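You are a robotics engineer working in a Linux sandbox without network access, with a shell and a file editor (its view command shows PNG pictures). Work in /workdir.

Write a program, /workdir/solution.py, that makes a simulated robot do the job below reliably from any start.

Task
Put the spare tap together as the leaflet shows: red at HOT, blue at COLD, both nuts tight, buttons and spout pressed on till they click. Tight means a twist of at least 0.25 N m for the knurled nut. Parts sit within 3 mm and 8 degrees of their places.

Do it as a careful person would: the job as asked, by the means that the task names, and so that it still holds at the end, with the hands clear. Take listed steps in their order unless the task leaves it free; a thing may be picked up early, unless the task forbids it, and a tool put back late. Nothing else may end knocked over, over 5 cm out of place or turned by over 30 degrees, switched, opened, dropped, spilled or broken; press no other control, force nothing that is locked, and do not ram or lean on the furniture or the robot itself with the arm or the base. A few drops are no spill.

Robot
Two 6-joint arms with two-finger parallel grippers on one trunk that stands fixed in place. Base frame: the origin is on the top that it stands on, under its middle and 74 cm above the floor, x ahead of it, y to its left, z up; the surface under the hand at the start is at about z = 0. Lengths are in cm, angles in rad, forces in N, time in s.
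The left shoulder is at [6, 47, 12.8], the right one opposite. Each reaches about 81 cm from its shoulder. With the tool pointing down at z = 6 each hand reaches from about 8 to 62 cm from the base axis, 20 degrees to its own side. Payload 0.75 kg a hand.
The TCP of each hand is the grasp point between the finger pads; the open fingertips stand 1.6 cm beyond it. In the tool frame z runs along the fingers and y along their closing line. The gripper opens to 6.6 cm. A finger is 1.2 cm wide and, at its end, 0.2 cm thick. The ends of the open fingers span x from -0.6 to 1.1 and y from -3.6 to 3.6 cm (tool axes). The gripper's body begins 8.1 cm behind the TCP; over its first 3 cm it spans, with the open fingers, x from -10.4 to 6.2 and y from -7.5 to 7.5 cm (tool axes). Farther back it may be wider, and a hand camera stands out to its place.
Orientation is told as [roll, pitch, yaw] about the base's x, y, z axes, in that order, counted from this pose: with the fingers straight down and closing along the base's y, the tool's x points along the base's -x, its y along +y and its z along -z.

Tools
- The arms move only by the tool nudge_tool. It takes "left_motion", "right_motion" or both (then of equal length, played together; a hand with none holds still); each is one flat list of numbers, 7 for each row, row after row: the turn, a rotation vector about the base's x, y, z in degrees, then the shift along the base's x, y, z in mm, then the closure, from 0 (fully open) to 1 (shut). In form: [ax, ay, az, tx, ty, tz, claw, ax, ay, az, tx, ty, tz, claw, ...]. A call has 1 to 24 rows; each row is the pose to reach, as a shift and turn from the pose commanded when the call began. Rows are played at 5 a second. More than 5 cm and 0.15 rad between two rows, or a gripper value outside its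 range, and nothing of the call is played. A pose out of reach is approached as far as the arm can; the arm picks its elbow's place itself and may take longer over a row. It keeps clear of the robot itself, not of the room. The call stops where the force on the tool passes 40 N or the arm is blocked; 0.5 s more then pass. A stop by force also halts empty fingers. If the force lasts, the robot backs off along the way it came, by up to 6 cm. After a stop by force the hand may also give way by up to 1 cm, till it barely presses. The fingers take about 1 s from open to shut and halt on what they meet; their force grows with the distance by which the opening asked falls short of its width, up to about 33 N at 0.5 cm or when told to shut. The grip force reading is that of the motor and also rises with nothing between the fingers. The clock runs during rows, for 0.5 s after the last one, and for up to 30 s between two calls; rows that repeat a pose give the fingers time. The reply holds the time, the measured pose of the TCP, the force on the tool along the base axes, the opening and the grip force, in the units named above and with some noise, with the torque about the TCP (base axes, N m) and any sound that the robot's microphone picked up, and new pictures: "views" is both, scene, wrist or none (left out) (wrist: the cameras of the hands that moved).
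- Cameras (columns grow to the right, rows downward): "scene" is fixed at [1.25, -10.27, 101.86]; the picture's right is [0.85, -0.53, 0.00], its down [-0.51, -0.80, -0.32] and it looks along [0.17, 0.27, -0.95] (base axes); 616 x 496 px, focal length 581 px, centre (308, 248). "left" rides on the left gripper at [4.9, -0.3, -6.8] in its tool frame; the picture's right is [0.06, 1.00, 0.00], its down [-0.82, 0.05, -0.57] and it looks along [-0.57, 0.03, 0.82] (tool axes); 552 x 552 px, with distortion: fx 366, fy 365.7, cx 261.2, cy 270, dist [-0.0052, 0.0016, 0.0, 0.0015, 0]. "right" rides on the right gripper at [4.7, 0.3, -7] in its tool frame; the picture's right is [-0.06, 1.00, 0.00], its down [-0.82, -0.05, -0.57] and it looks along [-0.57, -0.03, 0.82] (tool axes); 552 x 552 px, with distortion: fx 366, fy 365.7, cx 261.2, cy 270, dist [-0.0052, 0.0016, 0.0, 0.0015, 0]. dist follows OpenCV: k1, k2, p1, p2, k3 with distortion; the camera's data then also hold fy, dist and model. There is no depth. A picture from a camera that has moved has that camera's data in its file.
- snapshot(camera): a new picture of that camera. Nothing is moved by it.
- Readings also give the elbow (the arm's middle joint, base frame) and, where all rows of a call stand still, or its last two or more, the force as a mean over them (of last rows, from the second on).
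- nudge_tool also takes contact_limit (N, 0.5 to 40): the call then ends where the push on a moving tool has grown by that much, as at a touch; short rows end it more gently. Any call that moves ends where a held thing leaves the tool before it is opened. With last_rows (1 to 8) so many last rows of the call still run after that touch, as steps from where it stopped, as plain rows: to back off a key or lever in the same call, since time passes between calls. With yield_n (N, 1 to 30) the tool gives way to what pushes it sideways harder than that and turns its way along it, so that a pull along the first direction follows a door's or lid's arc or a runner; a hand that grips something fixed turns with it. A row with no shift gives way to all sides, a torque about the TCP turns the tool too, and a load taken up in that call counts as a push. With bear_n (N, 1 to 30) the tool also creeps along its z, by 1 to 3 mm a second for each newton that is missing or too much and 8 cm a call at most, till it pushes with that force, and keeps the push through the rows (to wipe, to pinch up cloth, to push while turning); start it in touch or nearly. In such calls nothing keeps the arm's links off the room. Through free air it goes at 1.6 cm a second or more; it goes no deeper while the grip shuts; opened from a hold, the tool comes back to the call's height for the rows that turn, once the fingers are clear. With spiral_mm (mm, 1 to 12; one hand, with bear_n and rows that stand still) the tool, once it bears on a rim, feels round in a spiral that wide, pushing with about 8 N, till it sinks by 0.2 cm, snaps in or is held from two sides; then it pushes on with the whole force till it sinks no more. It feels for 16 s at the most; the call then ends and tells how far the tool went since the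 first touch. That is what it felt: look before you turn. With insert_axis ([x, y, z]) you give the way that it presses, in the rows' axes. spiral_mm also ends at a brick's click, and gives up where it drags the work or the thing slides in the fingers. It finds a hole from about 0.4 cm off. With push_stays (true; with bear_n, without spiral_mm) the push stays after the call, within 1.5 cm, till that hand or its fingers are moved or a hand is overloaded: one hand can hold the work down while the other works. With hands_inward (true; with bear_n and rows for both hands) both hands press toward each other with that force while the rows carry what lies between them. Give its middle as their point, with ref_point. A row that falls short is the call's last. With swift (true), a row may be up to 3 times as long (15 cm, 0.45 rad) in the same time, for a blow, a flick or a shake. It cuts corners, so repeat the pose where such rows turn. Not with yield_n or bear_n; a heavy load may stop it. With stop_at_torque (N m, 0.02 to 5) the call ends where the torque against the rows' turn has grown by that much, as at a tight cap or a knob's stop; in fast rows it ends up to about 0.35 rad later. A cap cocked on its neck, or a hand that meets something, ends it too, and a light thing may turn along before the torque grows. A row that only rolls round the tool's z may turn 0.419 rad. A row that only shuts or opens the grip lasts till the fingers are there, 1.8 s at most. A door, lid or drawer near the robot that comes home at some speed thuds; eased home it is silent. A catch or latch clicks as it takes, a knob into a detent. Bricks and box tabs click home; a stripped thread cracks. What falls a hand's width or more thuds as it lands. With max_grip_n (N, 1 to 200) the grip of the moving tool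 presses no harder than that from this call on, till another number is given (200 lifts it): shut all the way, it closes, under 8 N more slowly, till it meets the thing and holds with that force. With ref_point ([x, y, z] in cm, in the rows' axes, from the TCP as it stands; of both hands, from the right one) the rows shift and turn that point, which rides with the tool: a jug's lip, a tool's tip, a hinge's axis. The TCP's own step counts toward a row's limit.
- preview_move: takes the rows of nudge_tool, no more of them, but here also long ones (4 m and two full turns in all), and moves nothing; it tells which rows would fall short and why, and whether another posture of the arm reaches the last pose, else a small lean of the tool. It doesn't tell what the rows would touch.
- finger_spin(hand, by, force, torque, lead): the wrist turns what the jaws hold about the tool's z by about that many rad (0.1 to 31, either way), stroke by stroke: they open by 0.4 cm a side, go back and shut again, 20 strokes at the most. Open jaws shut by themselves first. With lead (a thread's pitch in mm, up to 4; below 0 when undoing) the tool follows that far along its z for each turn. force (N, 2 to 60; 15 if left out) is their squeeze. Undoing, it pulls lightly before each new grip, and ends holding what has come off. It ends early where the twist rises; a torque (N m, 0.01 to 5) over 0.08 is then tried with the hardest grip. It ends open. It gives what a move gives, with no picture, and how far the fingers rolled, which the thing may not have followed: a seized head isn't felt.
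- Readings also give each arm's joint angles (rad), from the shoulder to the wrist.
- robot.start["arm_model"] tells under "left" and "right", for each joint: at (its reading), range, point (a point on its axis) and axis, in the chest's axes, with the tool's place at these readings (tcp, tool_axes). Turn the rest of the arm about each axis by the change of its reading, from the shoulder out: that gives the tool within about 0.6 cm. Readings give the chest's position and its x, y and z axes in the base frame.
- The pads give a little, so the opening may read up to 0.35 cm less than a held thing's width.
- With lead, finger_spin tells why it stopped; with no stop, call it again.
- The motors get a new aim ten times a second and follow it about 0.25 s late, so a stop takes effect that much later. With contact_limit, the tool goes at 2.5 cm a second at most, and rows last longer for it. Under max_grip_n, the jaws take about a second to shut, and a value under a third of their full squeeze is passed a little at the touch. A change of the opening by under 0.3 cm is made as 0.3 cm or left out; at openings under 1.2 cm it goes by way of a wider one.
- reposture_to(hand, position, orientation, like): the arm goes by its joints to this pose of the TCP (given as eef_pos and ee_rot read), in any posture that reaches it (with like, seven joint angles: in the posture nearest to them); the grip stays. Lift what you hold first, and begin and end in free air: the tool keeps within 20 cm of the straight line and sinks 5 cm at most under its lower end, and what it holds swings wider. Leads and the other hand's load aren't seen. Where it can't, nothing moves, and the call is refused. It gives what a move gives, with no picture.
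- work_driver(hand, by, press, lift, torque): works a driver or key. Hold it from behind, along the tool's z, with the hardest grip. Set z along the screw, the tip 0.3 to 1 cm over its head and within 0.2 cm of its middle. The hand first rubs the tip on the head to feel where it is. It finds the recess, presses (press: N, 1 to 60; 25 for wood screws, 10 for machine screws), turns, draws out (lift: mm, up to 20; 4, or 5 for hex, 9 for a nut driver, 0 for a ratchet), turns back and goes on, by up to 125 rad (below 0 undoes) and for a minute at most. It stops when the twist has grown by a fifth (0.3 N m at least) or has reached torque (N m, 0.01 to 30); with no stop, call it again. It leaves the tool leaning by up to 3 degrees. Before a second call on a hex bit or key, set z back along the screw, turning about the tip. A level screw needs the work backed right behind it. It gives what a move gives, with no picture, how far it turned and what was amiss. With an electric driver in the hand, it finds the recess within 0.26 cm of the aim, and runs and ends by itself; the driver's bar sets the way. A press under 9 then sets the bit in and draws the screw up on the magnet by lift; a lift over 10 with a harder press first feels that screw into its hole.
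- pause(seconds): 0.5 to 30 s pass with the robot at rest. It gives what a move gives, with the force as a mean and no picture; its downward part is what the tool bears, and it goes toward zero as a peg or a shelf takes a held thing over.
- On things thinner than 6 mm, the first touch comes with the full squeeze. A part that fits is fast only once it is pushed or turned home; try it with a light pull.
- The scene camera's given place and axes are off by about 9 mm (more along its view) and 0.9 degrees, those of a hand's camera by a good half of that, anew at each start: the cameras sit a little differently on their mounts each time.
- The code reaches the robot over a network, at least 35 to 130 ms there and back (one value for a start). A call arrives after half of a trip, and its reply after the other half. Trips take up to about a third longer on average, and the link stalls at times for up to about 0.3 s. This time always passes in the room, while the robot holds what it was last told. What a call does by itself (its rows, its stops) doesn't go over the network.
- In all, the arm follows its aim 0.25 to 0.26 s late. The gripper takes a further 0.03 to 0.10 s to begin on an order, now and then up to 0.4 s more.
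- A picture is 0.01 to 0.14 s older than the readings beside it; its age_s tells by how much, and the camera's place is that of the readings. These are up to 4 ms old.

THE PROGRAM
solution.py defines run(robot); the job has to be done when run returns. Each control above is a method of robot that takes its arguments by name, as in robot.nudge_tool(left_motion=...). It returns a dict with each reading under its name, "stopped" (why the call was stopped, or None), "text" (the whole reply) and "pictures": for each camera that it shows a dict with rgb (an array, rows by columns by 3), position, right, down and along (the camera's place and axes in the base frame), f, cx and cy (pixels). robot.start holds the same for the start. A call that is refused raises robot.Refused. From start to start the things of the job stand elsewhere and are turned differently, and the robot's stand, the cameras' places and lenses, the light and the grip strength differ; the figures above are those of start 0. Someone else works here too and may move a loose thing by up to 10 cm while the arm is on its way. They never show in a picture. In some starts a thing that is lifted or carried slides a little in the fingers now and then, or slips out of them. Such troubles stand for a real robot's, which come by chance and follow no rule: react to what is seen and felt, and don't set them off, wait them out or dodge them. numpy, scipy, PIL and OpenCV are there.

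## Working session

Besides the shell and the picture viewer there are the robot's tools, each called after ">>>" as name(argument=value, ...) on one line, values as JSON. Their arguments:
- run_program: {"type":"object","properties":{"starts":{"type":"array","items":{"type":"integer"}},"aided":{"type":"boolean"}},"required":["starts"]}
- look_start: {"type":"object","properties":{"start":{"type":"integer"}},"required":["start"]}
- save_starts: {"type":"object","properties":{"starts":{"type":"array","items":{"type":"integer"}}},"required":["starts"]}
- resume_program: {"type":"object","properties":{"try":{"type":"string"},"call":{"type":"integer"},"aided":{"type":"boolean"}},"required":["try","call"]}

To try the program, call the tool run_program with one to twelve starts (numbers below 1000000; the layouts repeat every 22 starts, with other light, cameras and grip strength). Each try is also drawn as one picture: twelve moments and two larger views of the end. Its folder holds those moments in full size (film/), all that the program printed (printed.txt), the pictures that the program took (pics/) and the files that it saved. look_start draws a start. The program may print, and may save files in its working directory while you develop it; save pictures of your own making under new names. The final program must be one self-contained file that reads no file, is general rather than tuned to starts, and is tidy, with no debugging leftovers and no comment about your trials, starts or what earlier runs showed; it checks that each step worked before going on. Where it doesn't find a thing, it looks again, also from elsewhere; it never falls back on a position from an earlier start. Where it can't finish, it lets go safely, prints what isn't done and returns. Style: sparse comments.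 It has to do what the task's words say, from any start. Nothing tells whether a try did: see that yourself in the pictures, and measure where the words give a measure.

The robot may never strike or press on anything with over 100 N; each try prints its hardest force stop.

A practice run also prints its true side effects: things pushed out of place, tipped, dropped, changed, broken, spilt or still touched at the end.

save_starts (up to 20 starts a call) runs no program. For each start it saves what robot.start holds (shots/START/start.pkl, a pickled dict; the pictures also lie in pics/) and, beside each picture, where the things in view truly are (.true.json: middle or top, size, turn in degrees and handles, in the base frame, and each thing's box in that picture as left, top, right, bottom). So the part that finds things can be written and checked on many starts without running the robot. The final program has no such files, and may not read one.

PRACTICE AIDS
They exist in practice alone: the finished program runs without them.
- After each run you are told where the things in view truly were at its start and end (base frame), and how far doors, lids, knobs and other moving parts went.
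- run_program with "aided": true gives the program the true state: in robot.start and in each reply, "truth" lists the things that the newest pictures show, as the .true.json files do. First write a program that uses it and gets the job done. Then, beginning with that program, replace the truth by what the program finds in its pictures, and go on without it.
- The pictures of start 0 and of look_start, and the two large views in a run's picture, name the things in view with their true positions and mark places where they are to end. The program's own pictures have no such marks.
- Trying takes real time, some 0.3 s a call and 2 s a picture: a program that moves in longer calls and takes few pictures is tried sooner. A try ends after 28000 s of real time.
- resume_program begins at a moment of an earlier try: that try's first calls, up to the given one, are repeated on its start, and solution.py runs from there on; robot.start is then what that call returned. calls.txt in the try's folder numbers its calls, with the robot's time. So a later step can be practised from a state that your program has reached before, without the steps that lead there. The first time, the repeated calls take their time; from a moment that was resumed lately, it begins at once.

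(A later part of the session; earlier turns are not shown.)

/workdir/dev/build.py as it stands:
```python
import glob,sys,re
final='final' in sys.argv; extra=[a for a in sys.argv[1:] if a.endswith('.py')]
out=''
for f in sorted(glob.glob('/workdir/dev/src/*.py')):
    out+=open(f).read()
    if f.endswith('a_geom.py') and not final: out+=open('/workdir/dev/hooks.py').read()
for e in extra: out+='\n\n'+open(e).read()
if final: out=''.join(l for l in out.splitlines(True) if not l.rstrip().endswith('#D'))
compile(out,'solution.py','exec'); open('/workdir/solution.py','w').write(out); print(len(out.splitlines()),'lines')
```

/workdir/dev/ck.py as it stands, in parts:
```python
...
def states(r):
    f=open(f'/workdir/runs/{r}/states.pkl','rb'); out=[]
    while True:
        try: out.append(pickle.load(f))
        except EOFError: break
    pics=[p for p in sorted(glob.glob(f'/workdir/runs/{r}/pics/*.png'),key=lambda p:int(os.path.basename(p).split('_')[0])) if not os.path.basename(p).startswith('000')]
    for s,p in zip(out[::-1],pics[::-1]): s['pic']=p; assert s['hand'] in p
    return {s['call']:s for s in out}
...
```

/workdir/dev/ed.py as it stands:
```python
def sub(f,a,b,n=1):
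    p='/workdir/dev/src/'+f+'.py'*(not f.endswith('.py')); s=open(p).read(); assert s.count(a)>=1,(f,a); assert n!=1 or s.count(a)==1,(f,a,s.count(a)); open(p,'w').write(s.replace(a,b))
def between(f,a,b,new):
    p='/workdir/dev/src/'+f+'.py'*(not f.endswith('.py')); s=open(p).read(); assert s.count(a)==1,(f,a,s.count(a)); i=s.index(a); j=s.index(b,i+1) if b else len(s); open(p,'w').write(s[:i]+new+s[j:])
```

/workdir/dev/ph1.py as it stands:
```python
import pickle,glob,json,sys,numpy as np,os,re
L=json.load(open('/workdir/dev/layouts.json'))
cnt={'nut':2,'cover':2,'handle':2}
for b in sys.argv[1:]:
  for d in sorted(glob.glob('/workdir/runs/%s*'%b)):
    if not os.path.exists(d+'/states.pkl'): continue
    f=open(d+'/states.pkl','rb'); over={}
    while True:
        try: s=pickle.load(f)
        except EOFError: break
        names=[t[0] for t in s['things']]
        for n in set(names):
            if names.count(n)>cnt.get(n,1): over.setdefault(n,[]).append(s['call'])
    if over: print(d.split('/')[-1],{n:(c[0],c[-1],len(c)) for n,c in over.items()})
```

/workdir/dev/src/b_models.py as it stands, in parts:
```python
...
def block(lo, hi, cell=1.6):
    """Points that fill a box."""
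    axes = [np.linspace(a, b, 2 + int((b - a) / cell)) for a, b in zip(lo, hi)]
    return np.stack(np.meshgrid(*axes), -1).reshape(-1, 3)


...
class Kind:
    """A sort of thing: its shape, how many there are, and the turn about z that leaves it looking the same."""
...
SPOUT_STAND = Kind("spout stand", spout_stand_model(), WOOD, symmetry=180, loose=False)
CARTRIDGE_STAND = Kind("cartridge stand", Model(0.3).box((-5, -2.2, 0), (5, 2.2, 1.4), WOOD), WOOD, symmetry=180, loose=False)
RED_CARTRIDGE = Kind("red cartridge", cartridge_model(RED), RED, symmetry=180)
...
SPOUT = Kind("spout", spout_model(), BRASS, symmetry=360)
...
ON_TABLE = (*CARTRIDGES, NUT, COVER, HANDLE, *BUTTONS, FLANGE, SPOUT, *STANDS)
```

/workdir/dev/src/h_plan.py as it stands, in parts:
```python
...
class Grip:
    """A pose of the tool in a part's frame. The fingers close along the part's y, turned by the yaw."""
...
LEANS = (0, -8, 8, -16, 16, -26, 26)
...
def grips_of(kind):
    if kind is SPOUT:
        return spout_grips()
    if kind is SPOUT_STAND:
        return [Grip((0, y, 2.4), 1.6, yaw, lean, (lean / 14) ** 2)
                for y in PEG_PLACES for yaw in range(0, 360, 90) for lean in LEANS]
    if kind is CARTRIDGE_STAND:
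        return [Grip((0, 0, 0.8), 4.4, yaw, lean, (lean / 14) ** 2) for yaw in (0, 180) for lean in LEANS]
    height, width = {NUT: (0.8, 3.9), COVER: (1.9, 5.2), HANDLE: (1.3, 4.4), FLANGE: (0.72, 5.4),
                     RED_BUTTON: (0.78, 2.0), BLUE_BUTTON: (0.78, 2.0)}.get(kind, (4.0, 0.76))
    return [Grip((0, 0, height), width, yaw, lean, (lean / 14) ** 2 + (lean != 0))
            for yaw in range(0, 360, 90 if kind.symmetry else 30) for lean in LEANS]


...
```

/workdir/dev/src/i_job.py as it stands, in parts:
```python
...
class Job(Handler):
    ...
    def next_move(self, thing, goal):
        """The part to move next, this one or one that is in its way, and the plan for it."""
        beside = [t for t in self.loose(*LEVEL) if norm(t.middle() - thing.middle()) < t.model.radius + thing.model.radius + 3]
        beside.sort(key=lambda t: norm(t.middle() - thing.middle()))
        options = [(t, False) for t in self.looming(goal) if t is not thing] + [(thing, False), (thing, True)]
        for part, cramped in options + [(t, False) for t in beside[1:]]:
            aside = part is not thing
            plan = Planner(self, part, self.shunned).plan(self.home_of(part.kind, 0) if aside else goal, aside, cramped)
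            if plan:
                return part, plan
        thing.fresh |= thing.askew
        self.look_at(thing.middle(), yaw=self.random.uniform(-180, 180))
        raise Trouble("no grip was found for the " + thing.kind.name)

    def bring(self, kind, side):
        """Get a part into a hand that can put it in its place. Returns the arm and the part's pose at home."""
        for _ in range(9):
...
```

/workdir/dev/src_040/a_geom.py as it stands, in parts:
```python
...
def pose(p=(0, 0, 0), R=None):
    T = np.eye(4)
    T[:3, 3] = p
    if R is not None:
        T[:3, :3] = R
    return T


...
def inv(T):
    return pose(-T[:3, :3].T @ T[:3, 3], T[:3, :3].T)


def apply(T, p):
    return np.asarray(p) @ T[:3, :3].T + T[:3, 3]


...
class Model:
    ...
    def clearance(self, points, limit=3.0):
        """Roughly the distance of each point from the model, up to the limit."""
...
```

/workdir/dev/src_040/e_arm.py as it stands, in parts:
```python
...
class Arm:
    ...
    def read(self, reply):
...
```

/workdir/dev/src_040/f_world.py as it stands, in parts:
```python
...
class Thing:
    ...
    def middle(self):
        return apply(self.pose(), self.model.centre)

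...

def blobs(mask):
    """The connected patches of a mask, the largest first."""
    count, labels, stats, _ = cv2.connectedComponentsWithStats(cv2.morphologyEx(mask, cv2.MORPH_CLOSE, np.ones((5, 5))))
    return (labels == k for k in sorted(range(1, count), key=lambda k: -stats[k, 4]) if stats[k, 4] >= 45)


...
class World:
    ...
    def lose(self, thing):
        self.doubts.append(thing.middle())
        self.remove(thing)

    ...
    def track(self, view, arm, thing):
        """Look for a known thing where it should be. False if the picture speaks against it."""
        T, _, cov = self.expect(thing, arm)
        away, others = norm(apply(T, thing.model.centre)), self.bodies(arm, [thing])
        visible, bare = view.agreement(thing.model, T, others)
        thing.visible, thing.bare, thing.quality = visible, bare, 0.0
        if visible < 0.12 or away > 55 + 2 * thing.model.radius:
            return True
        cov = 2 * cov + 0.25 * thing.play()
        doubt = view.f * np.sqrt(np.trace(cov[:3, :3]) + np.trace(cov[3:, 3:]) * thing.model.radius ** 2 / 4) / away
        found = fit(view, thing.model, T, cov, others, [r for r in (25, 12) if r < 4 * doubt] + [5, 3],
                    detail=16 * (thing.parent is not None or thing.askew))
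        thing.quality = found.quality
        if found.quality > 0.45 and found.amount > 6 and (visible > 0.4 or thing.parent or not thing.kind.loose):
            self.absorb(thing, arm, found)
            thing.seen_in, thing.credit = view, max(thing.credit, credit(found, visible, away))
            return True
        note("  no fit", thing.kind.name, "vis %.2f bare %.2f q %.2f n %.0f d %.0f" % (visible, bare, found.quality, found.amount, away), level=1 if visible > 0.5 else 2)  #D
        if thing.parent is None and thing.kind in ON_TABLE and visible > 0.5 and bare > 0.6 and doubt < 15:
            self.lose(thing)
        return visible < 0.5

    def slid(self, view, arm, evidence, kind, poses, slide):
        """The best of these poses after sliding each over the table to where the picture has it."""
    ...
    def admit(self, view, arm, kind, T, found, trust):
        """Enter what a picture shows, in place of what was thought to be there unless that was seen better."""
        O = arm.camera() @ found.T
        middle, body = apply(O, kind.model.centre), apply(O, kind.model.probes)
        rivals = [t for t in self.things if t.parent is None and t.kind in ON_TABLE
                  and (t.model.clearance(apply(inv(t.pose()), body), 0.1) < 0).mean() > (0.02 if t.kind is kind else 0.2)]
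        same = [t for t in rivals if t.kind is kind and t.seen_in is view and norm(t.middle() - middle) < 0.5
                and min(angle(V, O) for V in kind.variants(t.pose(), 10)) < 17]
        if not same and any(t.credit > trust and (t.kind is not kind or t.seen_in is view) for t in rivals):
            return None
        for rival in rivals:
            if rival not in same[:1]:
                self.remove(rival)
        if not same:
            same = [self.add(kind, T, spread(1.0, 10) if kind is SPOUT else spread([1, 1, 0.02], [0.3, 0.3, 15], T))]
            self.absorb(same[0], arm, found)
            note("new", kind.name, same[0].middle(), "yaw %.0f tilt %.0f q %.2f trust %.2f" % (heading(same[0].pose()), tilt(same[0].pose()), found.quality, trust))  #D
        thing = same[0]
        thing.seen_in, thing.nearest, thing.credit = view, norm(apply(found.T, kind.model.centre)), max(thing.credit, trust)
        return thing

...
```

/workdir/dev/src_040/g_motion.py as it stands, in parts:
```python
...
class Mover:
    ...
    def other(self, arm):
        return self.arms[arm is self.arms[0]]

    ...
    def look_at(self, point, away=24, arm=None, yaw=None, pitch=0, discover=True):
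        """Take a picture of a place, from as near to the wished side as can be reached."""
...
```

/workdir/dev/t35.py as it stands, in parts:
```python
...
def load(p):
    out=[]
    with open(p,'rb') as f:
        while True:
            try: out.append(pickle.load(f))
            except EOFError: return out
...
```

```bash
cd /workdir; python - <<'E'
exec(open('/workdir/dev/ed.py').read())
sub('f_world','''def blobs(mask):''','''def overlap(kind, T, other, O):
    """The share of a thing at T that lies within another at O."""
    if kind is SPOUT_STAND and other is SPOUT:  # it may sit on the peg
        return 0.0
    return (other.model.clearance(apply(inv(O) @ T, kind.model.probes), 0.1) < 0).mean()


def blobs(mask):''')
between('f_world','''        middle, body = apply(O, kind.model.centre), apply(O, kind.model.probes)''','''        same = [t for t in rivals if''','''        middle = apply(O, kind.model.centre)
        rivals = [t for t in self.things if t.parent is None and t.kind in ON_TABLE
                  and max(overlap(kind, O, t.kind, t.pose()), overlap(t.kind, t.pose(), kind, O)) > (0.02 if t.kind is kind else 0.2)]
''')
sub('f_world','''            self.lose(thing)
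        return visible < 0.5
''','''            self.lose(thing)
        thing.credit *= 0.8 if visible > 0.5 else 1
        return visible < 0.5
''')
sub('i_job','''        thing.fresh |= thing.askew
        self.look_at(thing.middle(), yaw=self.random.uniform(-180, 180))
        raise''','''        thing.fresh |= thing.askew
        view = self.look_at(thing.middle(), yaw=self.random.uniform(-180, 180))
        for part in beside:
            if view and part in self.world.things and part.seen_in is not view and not part.askew:
                self.world.lose(part)
        raise''')
sub('h_plan','''        return [Grip((0, 0, 0.8), 4.4, yaw, lean, (lean / 14) ** 2) for yaw in (0, 180) for lean in LEANS]
''','''        return [Grip((x, 0, 0.85), 4.4, yaw, lean, (lean / 20) ** 2 + abs(x))
                for x in (0, -3.5, 3.5) for yaw in (0, 180) for lean in (*LEANS, -38, 38, -50, 50)]
''')
E
awk 'length>130' dev/src/*.py | grep -v '#D'; ls runs/042_start770004/ck; echo /workdir/runs/042_start770004/ck/399.pkl > dev/CK; echo 6 > dev/N; python dev/build.py; sed -n '395,402p' runs/042_start770004/calls.txt | cut -c1-100
```

```text
                  and max(overlap(kind, O, t.kind, t.pose()), overlap(t.kind, t.pose(), kind, O)) > (0.02 if t.kind is kind else 0.2)]
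116.pkl
227.pkl
342.pkl
37.pkl
399.pkl
86.pkl
2490 lines
395 667.4 s nudge_tool
396 669.0 s nudge_tool
397 670.6 s nudge_tool
398 672.2 s nudge_tool
399 673.0 s nudge_tool
400 676.8 s nudge_tool
401 677.6 s nudge_tool
402 681.1 s nudge_tool
```

```bash
cd /workdir; python - <<'E'
exec(open('/workdir/dev/ed.py').read())
between('f_world','''        middle = apply(O, kind.model.centre)
        rivals''','''        same = [t for t in rivals if''','''        middle, known = apply(O, kind.model.centre), [t for t in self.things if t.parent is None and t.kind in ON_TABLE]
        shares = [max(overlap(kind, O, t.kind, t.pose()), overlap(t.kind, t.pose(), kind, O)) for t in known]
        rivals = [t for t, share in zip(known, shares) if share > (0.02 if t.kind is kind else 0.2)]
''')
E
python dev/build.py
```

```text
2490 lines
```

>>> resume_program(try="042_start770004", call=399)

```text
start 770004: the program ran to its end; ended at 753 s after 55 calls; force stops 0; side effects: none; picture: runs/043_start770004/film.png
truly, at the start (base frame, cm): red cartridge middle [27.6, 3.3, 3.2], turned -70.0 degrees; valve cover middle [42.4, -3.1, 1.7], turned -90.0 degrees; square handle middle [29.7, 29.6, 1.1], turned 101.0 degrees; blue cartridge middle [19.6, -7.1, 3.2], turned -122.0 degrees; valve cover middle [42.3, 21.4, 1.7], turned -168.0 degrees; square handle middle [8.2, 24.4, 1.1], turned 29.0 degrees; spout flange middle [11.7, -17.9, 0.7], turned 169.0 degrees; knurled nut middle [11.3, -3.3, 0.8], turned 15.0 degrees; red button middle [16.1, 21.3, 0.6], turned -54.0 degrees; knurled nut middle [20.6, -13.3, 0.8], turned -173.0 degrees; blue button middle [21.6, 17.3, 0.6], turned 47.0 degrees; tap spout middle [29.1, -29.0, 2.1], turned 59.0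 degrees; cartridge stand middle [21.5, 7.0, 0.7], turned -90.0 degrees; leaflet middle [60.0, -0.5, 13.3], turned -94.0 degrees; spout stand middle [37.8, -27.0, 1.7], turned -90.0 degrees
truly, at the end (base frame, cm): red cartridge middle [35.0, 10.0, 7.6], turned -91.0 degrees; valve cover middle [35.0, -10.0, 5.7], turned -180.0 degrees; square handle middle [29.7, 29.6, 1.1], turned 101.0 degrees; blue cartridge middle [35.0, -9.9, 7.6], turned -90.0 degrees; valve cover middle [35.1, 9.9, 5.7], turned -180.0 degrees; square handle middle [8.2, 24.4, 1.1], turned 29.0 degrees; spout flange middle [11.7, -17.9, 0.7], turned 169.0 degrees; red button middle [16.1, 21.3, 0.6], turned -54.0 degrees; knurled nut middle [35.0, -10.0, 5.8], turned 132.0 degrees; blue button middle [21.6, 17.3, 0.6], turned 47.0 degrees; tap spout middle [29.1, -29.0, 2.1], turned 59.0 degrees; spout stand middle [37.8, -27.0, 1.7], turned -90.0 degrees
Trying again because no grip was found for the cover.
```

```bash
cd /workdir; cat > dev/ph2.py <<'E'
import pickle,glob,json,sys,numpy as np,os
L=json.load(open('/workdir/dev/layouts.json'))
nm={'knurled nut':'nut','valve cover':'cover','square handle':'handle','spout flange':'flange','tap spout':'spout'}
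cnt={'nut':2,'cover':2,'handle':2,'red cartridge':1,'blue cartridge':1,'red button':1,'blue button':1,'flange':1,'spout':1,'spout stand':1,'cartridge stand':1,'deck':1,'leaflet':1}
for b in sys.argv[1:]:
  for d in sorted(glob.glob('/workdir/runs/%s*'%b)):
    k=int(d.split('start')[1])%22; f=open(d+'/states.pkl','rb')
    ck=min(int(os.path.basename(x)[:-4]) for x in glob.glob(d+'/ck/*')); last=None;n=0
    while True:
        try: s=pickle.load(f)
        except EOFError: break
        if s['call']<=ck: last=s;n+=1
    things=[(t[0],(last['camera']@t[1])[:3,3]) for t in last['things']]
    names=[t[0] for t in things]; out=['%s x%d'%(a,names.count(a)) for a in cnt if names.count(a)!=cnt[a]]
    for t in L[str(k)]:
        a=nm.get(t['name'],t['name'])
        if a in('leaflet',): continue
        e=min([np.hypot(*(p[:2]-t['centre'][:2])) for b_,p in things if b_==a],default=99)
        if e>(9 if a=='spout' else 1.6): out.append('%s off %.1f'%(a,e))
    print(d.split('start')[1],'L%d'%k,'pics',n,out)
E
echo 0 > dev/N; python dev/build.py
```

```text
2490 lines
```

>>> run_program(starts=[770006,770007,770008,770009,770010,770011,770012,770013,770014,770015,770016,770019])

```text
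start 770006: the program ran to its end; ended at 91 s after 38 calls; force stops 0; side effects: none; picture: runs/044_start770006/film.png
truly, at the start (base frame, cm): red cartridge middle [23.1, -11.5, 3.2], turned -98.0 degrees; valve cover middle [34.7, 31.4, 1.7], turned 1.0 degrees; square handle middle [20.9, 27.9, 1.1], turned -109.0 degrees; blue cartridge middle [41.3, 16.2, 3.2], turned -97.0 degrees; valve cover middle [31.5, 41.4, 1.7], turned 63.0 degrees; square handle middle [47.3, 38.6, 1.1], turned 0.0 degrees; spout flange middle [10.3, -17.7, 0.7], turned 72.0 degrees; knurled nut middle [11.5, 5.5, 0.8], turned -146.0 degrees; red button middle [5.3, 19.5, 0.6], turned -131.0 degrees; knurled nut middle [23.2, 7.2, 0.8], turned 129.0 degrees; blue button middle [9.8, 25.4, 0.6], turned -102.0 degrees; tap spout middle [25.6, -21.8, 2.1], turned 83.0 degrees; leaflet middle [55.3, 10.4, 13.3], turned -93.0 degrees; spout stand middle [32.7, -17.0, 1.7], turned -90.0 degrees; cartridge stand middle [16.5, 17.0, 0.7], turned -90.0 degrees
truly, at the end (base frame, cm): red cartridge middle [23.1, -11.5, 3.2], turned -98.0 degrees; valve cover middle [34.7, 31.4, 1.7], turned 1.0 degrees; square handle middle [20.9, 27.9, 1.1], turned -109.0 degrees; blue cartridge middle [41.3, 16.2, 3.2], turned -97.0 degrees; valve cover middle [31.5, 41.4, 1.7], turned 63.0 degrees; square handle middle [47.3, 38.6, 1.1], turned 0.0 degrees; spout flange middle [10.3, -17.7, 0.7], turned 72.0 degrees; knurled nut middle [11.5, 5.5, 0.8], turned -146.0 degrees; red button middle [5.3, 19.5, 0.6], turned -131.0 degrees; knurled nut middle [23.2, 7.2, 0.8], turned 129.0 degrees; blue button middle [9.8, 25.4, 0.6], turned -102.0 degrees; tap spout middle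 [25.6, -21.8, 2.1], turned 83.0 degrees; cartridge stand middle [16.5, 17.0, 0.7], turned -90.0 degrees; spout stand middle [32.7, -17.0, 1.7], turned -90.0 degrees

start 770007: the program ran to its end; ended at 90 s after 37 calls; force stops 0; side effects: none; picture: runs/044_start770007/film.png
truly, at the start (base frame, cm): red cartridge middle [23.9, -0.1, 3.2], turned -134.0 degrees; valve cover middle [28.9, 33.5, 1.7], turned 13.0 degrees; square handle middle [16.3, 23.1, 1.1], turned -45.0 degrees; blue cartridge middle [38.3, -3.0, 3.2], turned 95.0 degrees; valve cover middle [27.8, 23.3, 1.7], turned 147.0 degrees; square handle middle [-1.0, 17.6, 1.1], turned -18.0 degrees; spout flange middle [12.5, -28.2, 0.7], turned 173.0 degrees; knurled nut middle [6.7, -8.0, 0.8], turned 68.0 degrees; red button middle [9.2, 6.8, 0.6], turned 95.0 degrees; knurled nut middle [12.7, -15.7, 0.8], turned -131.0 degrees; blue button middle [17.7, 16.4, 0.6], turned 32.0 degrees; tap spout middle [27.6, -35.9, 2.8], turned -78.0 degrees; spout stand middle [28.7, -29.0, 1.7], turned -76.0 degrees; leaflet middle [54.1, 1.1, 13.3], turned -85.0 degrees
truly, at the end (base frame, cm): red cartridge middle [23.9, -0.1, 3.2], turned -134.0 degrees; valve cover middle [28.9, 33.5, 1.7], turned 13.0 degrees; square handle middle [16.3, 23.1, 1.1], turned -45.0 degrees; blue cartridge middle [38.3, -3.0, 3.2], turned 95.0 degrees; valve cover middle [27.8, 23.3, 1.7], turned 147.0 degrees; square handle middle [-1.0, 17.6, 1.1], turned -18.0 degrees; spout flange middle [12.5, -28.2, 0.7], turned 173.0 degrees; knurled nut middle [6.7, -8.0, 0.8], turned 68.0 degrees; red button middle [9.2, 6.8, 0.6], turned 95.0 degrees; knurled nut middle [12.7, -15.7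, 0.8], turned -131.0 degrees; blue button middle [17.7, 16.4, 0.6], turned 32.0 degrees; tap spout middle [27.6, -35.9, 2.8], turned -78.0 degrees; spout stand middle [28.7, -29.0, 1.7], turned -76.0 degrees

start 770008: the program ran to its end; ended at 101 s after 43 calls; force stops 0; side effects: none; picture: runs/044_start770008/film.png
truly, at the start (base frame, cm): red cartridge middle [45.1, 10.6, 3.2], turned -73.0 degrees; valve cover middle [13.4, -4.2, 1.7], turned -146.0 degrees; square handle middle [12.2, 17.6, 1.1], turned -137.0 degrees; blue cartridge middle [41.2, -0.4, 3.2], turned 17.0 degrees; valve cover middle [36.7, 22.4, 1.7], turned 89.0 degrees; square handle middle [29.6, 24.2, 1.1], turned -171.0 degrees; spout flange middle [21.6, -16.0, 0.7], turned -11.0 degrees; knurled nut middle [15.2, -27.1, 0.8], turned 35.0 degrees; red button middle [18.6, 7.8, 0.6], turned -139.0 degrees; knurled nut middle [24.1, -28.6, 0.8], turned -147.0 degrees; blue button middle [28.7, 9.3, 0.6], turned 143.0 degrees; tap spout middle [38.7, -41.0, 3.1], turned -168.0 degrees; cartridge stand middle [21.5, -3.0, 0.7], turned -90.0 degrees; spout stand middle [46.0, -42.5, 1.7], turned -103.0 degrees; leaflet middle [58.5, -3.4, 13.3], turned -91.0 degrees
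truly, at the end (base frame, cm): red cartridge middle [45.1, 10.6, 3.2], turned -73.0 degrees; valve cover middle [13.4, -4.2, 1.7], turned -146.0 degrees; square handle middle [12.2, 17.6, 1.1], turned -137.0 degrees; blue cartridge middle [41.2, -0.4, 3.2], turned 17.0 degrees; valve cover middle [36.7, 22.4, 1.7], turned 89.0 degrees; square handle middle [29.6, 24.2, 1.1], turned -171.0 degrees; spout flange middle [21.6, -16.0, 0.7], turned -11.0 degrees; knurled nut middle [15.2, -27.1, 0.8], turned 35.0 degrees; red button middle [18.6, 7.8, 0.6], turned -139.0 degrees; knurled nut middle [24.1, -28.6, 0.8], turned -147.0 degrees; blue button middle [28.7, 9.3, 0.6], turned 143.0 degrees; tap spout middle [38.7, -41.0, 3.1], turned -168.0 degrees; spout stand middle [46.0, -42.5, 1.7], turned -103.0 degrees

start 770009: the program ran to its end; ended at 84 s after 37 calls; force stops 0; side effects: none; picture: runs/044_start770009/film.png
truly, at the start (base frame, cm): red cartridge middle [29.7, -12.3, 3.2], turned 94.0 degrees; valve cover middle [28.4, 27.5, 1.7], turned -113.0 degrees; square handle middle [20.2, 32.5, 1.1], turned 73.0 degrees; blue cartridge middle [51.7, 6.8, 3.2], turned -104.0 degrees; valve cover middle [48.5, 49.5, 1.7], turned 22.0 degrees; square handle middle [33.7, 44.7, 1.1], turned 10.0 degrees; spout flange middle [26.5, -23.4, 0.7], turned -17.0 degrees; knurled nut middle [11.4, 11.2, 0.8], turned -60.0 degrees; red button middle [32.9, 18.8, 0.6], turned -94.0 degrees; knurled nut middle [17.6, -4.4, 0.8], turned 52.0 degrees; blue button middle [20.0, 27.0, 0.6], turned -112.0 degrees; tap spout middle [45.0, -12.3, 2.6], turned 20.0 degrees; spout stand middle [42.7, -17.0, 1.7], turned -90.0 degrees;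 cartridge stand middle [26.5, 17.0, 0.7], turned -90.0 degrees; leaflet middle [65.4, 21.2, 13.3], turned -91.0 degrees
truly, at the end (base frame, cm): red cartridge middle [29.7, -12.3, 3.2], turned 94.0 degrees; valve cover middle [28.4, 27.5, 1.7], turned -113.0 degrees; square handle middle [20.2, 32.5, 1.1], turned 73.0 degrees; blue cartridge middle [51.7, 6.8, 3.2], turned -104.0 degrees; valve cover middle [48.5, 49.5, 1.7], turned 22.0 degrees; square handle middle [33.7, 44.7, 1.1], turned 10.0 degrees; spout flange middle [26.5, -23.4, 0.7], turned -17.0 degrees; knurled nut middle [11.4, 11.2, 0.8], turned -60.0 degrees; red button middle [32.9, 18.8, 0.6], turned -94.0 degrees; knurled nut middle [17.6, -4.4, 0.8], turned 52.0 degrees; blue button middle [20.0, 27.0, 0.6], turned -112.0 degrees; tap spout middle [45.0, -12.3, 2.6], turned 20.0 degrees; cartridge stand middle [26.5, 17.0, 0.7], turned -90.0 degrees

start 770010: the program ran to its end; ended at 76 s after 34 calls; force stops 0; side effects: none; picture: runs/044_start770010/film.png
truly, at the start (base frame, cm): red cartridge middle [42.1, 1.2, 3.2], turned 91.0 degrees; valve cover middle [26.4, 35.2, 1.7], turned -92.0 degrees; square handle middle [36.1, 12.8, 1.1], turned 78.0 degrees; blue cartridge middle [19.4, 21.5, 3.2], turned -143.0 degrees; valve cover middle [42.3, 25.3, 1.7], turned 11.0 degrees; square handle middle [0.0, 9.8, 1.1], turned -40.0 degrees; spout flange middle [38.7, -24.8, 0.7], turned -78.0 degrees; knurled nut middle [19.5, -12.3, 0.8], turned 78.0 degrees; red button middle [23.0, 15.6, 0.6], turned -41.0 degrees; knurled nut middle [19.4, -19.1, 0.8], turned 129.0 degrees; blue button middle [27.9, 16.8, 0.6], turned 70.0 degrees; tap spout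 middle [28.2, -42.2, 2.1], turned 102.0 degrees; spout stand middle [28.8, -33.8, 1.7], turned -95.0 degrees; cartridge stand middle [16.5, 2.0, 0.7], turned -90.0 degrees; leaflet middle [55.7, -0.8, 13.3], turned -90.0 degrees
truly, at the end (base frame, cm): red cartridge middle [42.1, 1.2, 3.2], turned 91.0 degrees; valve cover middle [26.4, 35.2, 1.7], turned -92.0 degrees; square handle middle [36.1, 12.8, 1.1], turned 78.0 degrees; blue cartridge middle [19.4, 21.5, 3.2], turned -143.0 degrees; valve cover middle [42.3, 25.3, 1.7], turned 11.0 degrees; square handle middle [0.0, 9.8, 1.1], turned -40.0 degrees; spout flange middle [38.7, -24.8, 0.7], turned -78.0 degrees; knurled nut middle [19.5, -12.3, 0.8], turned 78.0 degrees; red button middle [23.0, 15.6, 0.6], turned -41.0 degrees; knurled nut middle [19.4, -19.1, 0.8], turned 129.0 degrees; blue button middle [27.9, 16.8, 0.6], turned 70.0 degrees; tap spout middle [28.2, -42.2, 2.1], turned 102.0 degrees; spout stand middle [28.8, -33.8, 1.7], turned -95.0 degrees

start 770011: the program ran to its end; ended at 90 s after 38 calls; force stops 0; side effects: none; picture: runs/044_start770011/film.png
truly, at the start (base frame, cm): red cartridge middle [32.3, 19.1, 3.2], turned -55.0 degrees; valve cover middle [21.5, 26.7, 1.7], turned -148.0 degrees; square handle middle [42.8, 17.0, 1.1], turned 172.0 degrees; blue cartridge middle [11.0, -3.9, 3.2], turned 160.0 degrees; valve cover middle [37.9, 28.0, 1.7], turned -20.0 degrees; square handle middle [9.4, 3.4, 1.1], turned 42.0 degrees; spout flange middle [41.9, -11.1, 0.7], turned -79.0 degrees; knurled nut middle [15.2, -17.4, 0.8], turned 57.0 degrees; red button middle [27.0, 13.2, 0.6], turned 8.0 degrees; knurled nut middle [26.6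, -11.8, 0.8], turned -1.0 degrees; tap spout middle [32.7, -39.9, 2.1], turned 126.0 degrees; cartridge stand middle [21.5, 2.0, 0.7], turned -90.0 degrees; spout stand middle [32.4, -33.5, 1.7], turned -115.0 degrees; leaflet middle [59.2, 5.4, 13.3], turned -94.0 degrees
truly, at the end (base frame, cm): red cartridge middle [32.3, 19.1, 3.2], turned -55.0 degrees; valve cover middle [21.5, 26.7, 1.7], turned -148.0 degrees; square handle middle [42.8, 17.0, 1.1], turned 172.0 degrees; blue cartridge middle [11.0, -3.9, 3.2], turned 160.0 degrees; valve cover middle [37.9, 28.0, 1.7], turned -20.0 degrees; square handle middle [9.4, 3.4, 1.1], turned 42.0 degrees; spout flange middle [41.9, -11.1, 0.7], turned -79.0 degrees; knurled nut middle [15.2, -17.4, 0.8], turned 57.0 degrees; red button middle [27.0, 13.2, 0.6], turned 8.0 degrees; knurled nut middle [26.6, -11.8, 0.8], turned -1.0 degrees; blue button middle [0.8, 9.2, 0.6], turned -96.0 degrees; tap spout middle [32.7, -39.9, 2.1], turned 126.0 degrees; spout stand middle [32.4, -33.5, 1.7], turned -115.0 degrees

start 770012: the program ran to its end; ended at 111 s after 45 calls; force stops 0; side effects: none; picture: runs/044_start770012/film.png
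truly, at the start (base frame, cm): red cartridge middle [13.0, 12.7, 3.2], turned 55.0 degrees; valve cover middle [48.8, 24.0, 1.7], turned 151.0 degrees; square handle middle [39.4, 37.0, 1.1], turned -115.0 degrees; blue cartridge middle [32.9, 3.7, 3.2], turned 130.0 degrees; valve cover middle [49.7, 38.6, 1.7], turned -129.0 degrees; square handle middle [22.5, 48.4, 1.1], turned 100.0 degrees; spout flange middle [47.8, 9.9, 0.7], turned 122.0 degrees; knurled nut middle [19.2, 15.4, 0.8], turned -152.0 degrees; red button middle [30.6, 25.1, 0.6], turned -149.0 degrees; knurled nut middle [20.4, -9.8, 0.8], turned -56.0 degrees; blue button middle [15.0, 31.5, 0.6], turned 5.0 degrees; tap spout middle [41.5, -26.5, 2.7], turned -127.0 degrees; cartridge stand middle [26.5, 17.0, 0.7], turned -90.0 degrees; spout stand middle [48.4, -20.9, 1.7], turned -102.0 degrees; leaflet middle [65.5, 16.2, 13.3], turned -89.0 degrees
truly, at the end (base frame, cm): red cartridge middle [13.0, 12.7, 3.2], turned 55.0 degrees; valve cover middle [48.8, 24.0, 1.7], turned 151.0 degrees; square handle middle [39.4, 37.0, 1.1], turned -115.0 degrees; blue cartridge middle [32.9, 3.7, 3.2], turned 130.0 degrees; valve cover middle [49.7, 38.6, 1.7], turned -129.0 degrees; square handle middle [22.5, 48.4, 1.1], turned 100.0 degrees; spout flange middle [47.8, 9.9, 0.7], turned 122.0 degrees; knurled nut middle [19.2, 15.4, 0.8], turned -152.0 degrees; red button middle [30.6, 25.1, 0.6], turned -149.0 degrees; knurled nut middle [20.4, -9.8, 0.8], turned -56.0 degrees; blue button middle [15.0, 31.5, 0.6], turned 5.0 degrees; tap spout middle [41.5, -26.5, 2.7], turned -127.0 degrees; cartridge stand middle [26.5, 17.0, 0.7], turned -90.0 degrees

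start 770013: the program ran to its end; ended at 87 s after 38 calls; force stops 0; side effects: none; picture: runs/044_start770013/film.png
truly, at the start (base frame, cm): red cartridge middle [9.8, 19.4, 3.2], turned -111.0 degrees; valve cover middle [27.4, 7.3, 1.7], turned -4.0 degrees; square handle middle [31.6, 27.5, 1.1], turned -85.0 degrees; blue cartridge middle [26.0, -2.1, 3.2], turned 6.0 degrees; valve cover middle [44.5, 11.9, 1.7], turned -31.0 degrees; square handle middle [56.3, 38.0, 1.1], turned 111.0 degrees; spout flange middle [19.2, -18.2, 0.7], turned 52.0 degrees; knurled nut middle [11.5, 4.1, 0.8], turned -152.0 degrees; red button middle [18.4, 19.8, 0.6], turned 88.0 degrees; knurled nut middle [23.2, -10.8, 0.8], turned -178.0 degrees; blue button middle [16.2, 31.5, 0.6], turned -104.0 degrees; tap spout middle [40.4, -31.8, 2.1], turned -159.0 degrees; spout stand middle [37.8, -21.7, 1.7], turned -91.0 degrees; cartridge stand middle [21.5, 12.0, 0.7], turned -90.0 degrees; leaflet middle [60.6, 10.0, 13.3], turned -92.0 degrees
truly, at the end (base frame, cm): red cartridge middle [9.8, 19.4, 3.2], turned -111.0 degrees; valve cover middle [27.4, 7.3, 1.7], turned -4.0 degrees; square handle middle [31.6, 27.5, 1.1], turned -85.0 degrees; blue cartridge middle [26.0, -2.1, 3.2], turned 6.0 degrees; valve cover middle [44.5, 11.9, 1.7], turned -31.0 degrees; square handle middle [56.3, 38.0, 1.1], turned 111.0 degrees; spout flange middle [19.2, -18.2, 0.7], turned 52.0 degrees; knurled nut middle [11.5, 4.1, 0.8], turned -152.0 degrees; red button middle [18.4, 19.8, 0.6], turned 88.0 degrees; knurled nut middle [23.2, -10.8, 0.8], turned -178.0 degrees; blue button middle [16.2, 31.5, 0.6], turned -104.0 degrees; tap spout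 middle [40.4, -31.8, 2.1], turned -159.0 degrees; spout stand middle [37.8, -21.7, 1.7], turned -91.0 degrees

start 770014: the program ran to its end; ended at 88 s after 38 calls; force stops 0; side effects: none; picture: runs/044_start770014/film.png
truly, at the start (base frame, cm): red cartridge middle [26.5, 11.4, 3.2], turned 85.0 degrees; valve cover middle [53.7, 46.0, 1.7], turned -140.0 degrees; blue cartridge middle [20.3, 30.0, 3.2], turned -63.0 degrees; valve cover middle [31.1, 25.2, 1.7], turned -14.0 degrees; square handle middle [28.4, 33.9, 1.1], turned 71.0 degrees; spout flange middle [23.9, -25.3, 0.7], turned -64.0 degrees; knurled nut middle [15.4, 5.9, 0.8], turned 10.0 degrees; red button middle [15.6, 28.1, 0.6], turned 57.0 degrees; knurled nut middle [14.6, -14.3, 0.8], turned 66.0 degrees; blue button middle [18.2, 37.0, 0.6], turned 77.0 degrees; tap spout middle [30.1, -8.5, 2.1], turned 93.0 degrees; spout stand middle [37.7, -22.0, 1.7], turned -90.0 degrees; cartridge stand middle [21.5, 12.0, 0.7], turned -90.0 degrees; leaflet middle [56.5, 15.1, 13.3], turned -99.0 degrees
truly, at the end (base frame, cm): red cartridge middle [26.5, 11.4, 3.2], turned 85.0 degrees; valve cover middle [53.7, 46.0, 1.7], turned -140.0 degrees; square handle middle [30.0, 43.0, 1.1], turned -93.0 degrees; blue cartridge middle [20.3, 30.0, 3.2], turned -63.0 degrees; valve cover middle [31.1, 25.2, 1.7], turned -14.0 degrees; square handle middle [28.4, 33.9, 1.1], turned 71.0 degrees; spout flange middle [23.9, -25.3, 0.7], turned -64.0 degrees; knurled nut middle [15.4, 5.9, 0.8], turned 10.0 degrees; red button middle [15.6, 28.1, 0.6], turned 57.0 degrees; knurled nut middle [14.6, -14.3, 0.8], turned 66.0 degrees; blue button middle [18.2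, 37.0, 0.6], turned 77.0 degrees; tap spout middle [30.1, -8.5, 2.1], turned 93.0 degrees; spout stand middle [37.7, -22.0, 1.7], turned -90.0 degrees

start 770015: the program ran to its end; ended at 229 s after 99 calls; force stops 0; side effects: none; picture: runs/044_start770015/film.png
truly, at the start (base frame, cm): red cartridge middle [34.9, 25.5, 3.2], turned -131.0 degrees; valve cover middle [51.2, 36.4, 1.7], turned 119.0 degrees; square handle middle [23.8, 23.3, 1.1], turned 29.0 degrees; blue cartridge middle [49.4, -4.2, 3.2], turned -157.0 degrees; valve cover middle [48.2, 11.1, 1.7], turned -123.0 degrees; square handle middle [25.8, 42.5, 1.1], turned -151.0 degrees; spout flange middle [32.1, -6.5, 0.7], turned 178.0 degrees; knurled nut middle [21.9, 1.4, 0.8], turned 90.0 degrees; red button middle [19.8, 15.8, 0.6], turned 57.0 degrees; knurled nut middle [22.1, -15.0, 0.8], turned 58.0 degrees; blue button middle [30.8, 31.0, 0.6], turned -51.0 degrees; tap spout middle [47.1, -23.3, 6.5], turned -119.0 degrees; cartridge stand middle [26.5, 12.0, 0.7], turned -90.0 degrees; leaflet middle [64.6, 5.4, 13.3], turned -91.0 degrees; spout stand middle [49.7, -24.8, 1.7], turned -119.0 degrees
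truly, at the end (base frame, cm): red cartridge middle [34.9, 25.5, 3.2], turned -131.0 degrees; valve cover middle [51.2, 36.4, 1.7], turned 119.0 degrees; square handle middle [23.8, 23.3, 1.1], turned 29.0 degrees; blue cartridge middle [49.4, -4.2, 3.2], turned -157.0 degrees; valve cover middle [48.2, 11.1, 1.7], turned -123.0 degrees; square handle middle [25.8, 42.5, 1.1], turned -151.0 degrees; spout flange middle [32.1, -6.5, 0.7], turned 178.0 degrees; knurled nut middle [21.9, 1.4, 0.8], turned 90.0 degrees; red button middle [19.8, 15.8, 0.6], turned 57.0 degrees; knurled nut middle [22.1, -15.0, 0.8], turned 58.0 degrees; blue button middle [30.8, 31.0, 0.6], turned -51.0 degrees; tap spout middle [47.1, -23.3, 6.5], turned -119.0 degrees; spout stand middle [49.7, -24.8, 1.7], turned -119.0 degrees

start 770016: the program ran to its end; ended at 71 s after 30 calls; force stops 0; side effects: none; picture: runs/044_start770016/film.png
truly, at the start (base frame, cm): red cartridge middle [24.0, -7.9, 3.2], turned -22.0 degrees; valve cover middle [18.2, 14.8, 1.7], turned 59.0 degrees; square handle middle [34.0, 18.2, 1.1], turned -72.0 degrees; blue cartridge middle [46.5, -8.2, 3.2], turned 83.0 degrees; valve cover middle [40.4, 27.8, 1.7], turned 11.0 degrees; square handle middle [48.4, 14.7, 1.1], turned -6.0 degrees; spout flange middle [30.8, -23.8, 0.7], turned 105.0 degrees; knurled nut middle [20.0, 4.7, 0.8], turned 96.0 degrees; red button middle [26.9, 18.5, 0.6], turned -99.0 degrees; knurled nut middle [14.4, -12.1, 0.8], turned 101.0 degrees; blue button middle [29.0, 32.1, 0.6], turned 11.0 degrees; tap spout middle [43.8, -28.1, 2.8], turned 58.0 degrees; cartridge stand middle [26.5, 2.0, 0.7], turned -90.0 degrees; spout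 stand middle [42.8, -32.0, 1.7], turned -90.0 degrees; leaflet middle [64.5, -6.9, 13.3], turned -90.0 degrees
truly, at the end (base frame, cm): red cartridge middle [24.0, -7.9, 3.2], turned -22.0 degrees; valve cover middle [18.2, 14.8, 1.7], turned 59.0 degrees; square handle middle [34.0, 18.2, 1.1], turned -72.0 degrees; blue cartridge middle [46.5, -8.2, 3.2], turned 83.0 degrees; valve cover middle [40.4, 27.8, 1.7], turned 11.0 degrees; square handle middle [48.4, 14.7, 1.1], turned -6.0 degrees; spout flange middle [30.8, -23.8, 0.7], turned 105.0 degrees; knurled nut middle [20.0, 4.7, 0.8], turned 96.0 degrees; red button middle [26.9, 18.5, 0.6], turned -99.0 degrees; knurled nut middle [14.4, -12.1, 0.8], turned 101.0 degrees; blue button middle [29.0, 32.1, 0.6], turned 11.0 degrees; tap spout middle [43.8, -28.1, 2.8], turned 58.0 degrees; spout stand middle [42.8, -32.0, 1.7], turned -90.0 degrees

start 770019: the program ran to its end; ended at 80 s after 34 calls; force stops 0; side effects: none; picture: runs/044_start770019/film.png
truly, at the start (base frame, cm): red cartridge middle [47.0, 17.3, 3.2], turned 104.0 degrees; valve cover middle [45.6, 24.8, 1.7], turned 151.0 degrees; square handle middle [34.6, 39.6, 1.1], turned 124.0 degrees; blue cartridge middle [23.0, 26.0, 3.2], turned -171.0 degrees; valve cover middle [55.8, 39.4, 1.7], turned 177.0 degrees; square handle middle [24.0, 37.5, 1.1], turned -164.0 degrees; spout flange middle [25.5, -14.0, 0.7], turned 137.0 degrees; knurled nut middle [33.4, -3.8, 0.8], turned 1.0 degrees; red button middle [29.3, 24.0, 0.6], turned -70.0 degrees; knurled nut middle [16.1, -16.4, 0.8], turned 81.0 degrees; blue button middle [41.6, 35.2, 0.6], turned -166.0 degrees; tap spout middle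 [31.6, -32.7, 2.1], turned 128.0 degrees; cartridge stand middle [26.5, 12.0, 0.7], turned -90.0 degrees; spout stand middle [27.6, -25.8, 1.7], turned -78.0 degrees; leaflet middle [63.7, -0.6, 13.3], turned -89.0 degrees
truly, at the end (base frame, cm): red cartridge middle [47.0, 17.3, 3.2], turned 104.0 degrees; valve cover middle [45.6, 24.8, 1.7], turned 151.0 degrees; square handle middle [34.6, 39.6, 1.1], turned 124.0 degrees; blue cartridge middle [23.0, 26.0, 3.2], turned -171.0 degrees; valve cover middle [55.8, 39.4, 1.7], turned 177.0 degrees; square handle middle [24.0, 37.5, 1.1], turned -164.0 degrees; spout flange middle [25.5, -14.0, 0.7], turned 137.0 degrees; knurled nut middle [33.4, -3.8, 0.8], turned 1.0 degrees; red button middle [29.3, 24.0, 0.6], turned -70.0 degrees; knurled nut middle [16.1, -16.4, 0.8], turned 81.0 degrees; blue button middle [41.6, 35.2, 0.6], turned -166.0 degrees; tap spout middle [31.6, -32.7, 2.1], turned 128.0 degrees; spout stand middle [27.6, -25.8, 1.7], turned -78.0 degrees
```

```bash
cd /workdir; python dev/ph2.py 044; python dev/ph1.py 044; grep -E '(new|remove|try) (spout|cartridge stand)|CHECKPOINT 0' runs/044_start770015/log.txt | cut -c1-110 | head -50
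```

```text
770006 L6 pics 15 []
770007 L7 pics 14 []
770008 L8 pics 17 []
770009 L9 pics 15 []
770010 L10 pics 14 []
770011 L11 pics 16 []
770012 L12 pics 17 []
770013 L13 pics 15 []
770014 L14 pics 15 []
770015 L15 pics 39 ['spout stand x0', 'cartridge stand x2', 'spout stand off 99.0']
770016 L16 pics 12 []
770019 L19 pics 14 []
044_start770015 {'cartridge stand': (33, 97, 26)}
~ 27     try spout merit 85.1 q 0.45 vis 1.00 bare 0.00 tilt 0
~ 27     try spout merit 57.7 q 0.28 vis 1.00 bare 0.00 tilt 16
~ 27     try spout merit 34.6 q 0.13 vis 1.00 bare 0.00 tilt 35
~ 27     try spout merit 27.4 q 0.15 vis 0.40 bare 0.08 tilt 90
 27 new spout [ 47.4  -22.78   6.57] yaw -29 tilt 3 q 0.45 trust 0.39
~ 27     try spout stand merit 56.5 q 0.96 vis 0.17 bare 0.00 tilt 0
~ 27     try cartridge stand merit 32.2 q 0.75 vis 0.62 bare 0.00 tilt 0
 27 new cartridge stand [ 50.4  -26.42   0.7 ] yaw 151 tilt 0 q 0.75 trust 0.45
~ 33     try cartridge stand merit 47.5 q 0.96 vis 1.00 bare 0.00 tilt 0
 33 new cartridge stand [26.62 12.29  0.7 ] yaw 90 tilt 0 q 0.96 trust 0.76
~ 44     try spout merit 15.5 q 0.40 vis 0.43 bare 0.01 tilt 35
~ 44     try spout merit 13.3 q 0.22 vis 0.20 bare 0.00 tilt 90
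~ 47     try spout stand merit 45.0 q 0.65 vis 0.50 bare 0.00 tilt 0
~ 47     try cartridge stand merit 24.5 q 0.40 vis 0.75 bare 0.00 tilt 0
~ 47     try cartridge stand merit 22.5 q 0.43 vis 0.75 bare 0.00 tilt 0
~ 49     try cartridge stand merit 20.7 q 0.90 vis 0.38 bare 0.00 tilt 0
~ 49     try spout stand merit 21.1 q 0.93 vis 0.08 bare 0.00 tilt 0
~ 73     try cartridge stand merit 18.6 q 0.84 vis 0.50 bare 0.00 tilt 0
~ 73     try spout stand merit 27.7 q 0.97 vis 0.38 bare 0.00 tilt 0
~ 80     try spout stand merit 60.9 q 0.95 vis 0.50 bare 0.00 tilt 0
~ 80     try cartridge stand merit 35.8 q 0.63 vis 0.62 bare 0.20 tilt 0
~ 80     try cartridge stand merit 11.9 q 0.20 vis 0.50 bare 0.00 tilt 0
 80 remove cartridge stand [ 50.43 -26.49   0.71]
 80 new cartridge stand [ 47.21 -21.53   0.7 ] yaw 61 tilt 0 q 0.63 trust 0.30
~ 85     try spout stand merit 73.3 q 0.96 vis 0.50 bare 0.00 tilt 0
~ 85     try cartridge stand merit 34.0 q 0.60 vis 0.75 bare 0.00 tilt 0
~ 85     try cartridge stand merit 23.6 q 0.45 vis 0.50 bare 0.00 tilt 0
 85 remove cartridge stand [ 47.21 -21.52   0.7 ]
 85 new cartridge stand [ 48.35 -25.28   0.7 ] yaw 151 tilt 0 q 0.60 trust 0.38
~ 93     try cartridge stand merit 34.0 q 0.94 vis 0.62 bare 0.00 tilt 0
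~ 93     try spout stand merit 34.8 q 0.97 vis 0.25 bare 0.00 tilt 0
 93 remove cartridge stand [ 48.34 -25.3    0.7 ]
 93 new cartridge stand [ 50.02 -22.21   0.7 ] yaw 151 tilt 0 q 0.94 trust 0.53
 97 CHECKPOINT 0
```

```bash
cd /workdir; python - <<'E'
exec(open('/workdir/dev/ed.py').read())
sub('b_models','''CARTRIDGE_STAND = Kind(''','''SPOUT_STAND.model.probes = block((-3, -4.7, 0.7), (3, 4.7, 1.2), 5)  # its slab alone, as the spout may sit on the peg
CARTRIDGE_STAND = Kind(''')
between('f_world','def overlap(','def blobs(','''def overlap(kind, T, other, O):
    """The share of a thing at T that lies within another at O."""
    return (other.model.clearance(apply(inv(O) @ T, kind.model.probes), 0.1) < 0).mean()


''')
E
python dev/build.py
```

```text
2489 lines
```

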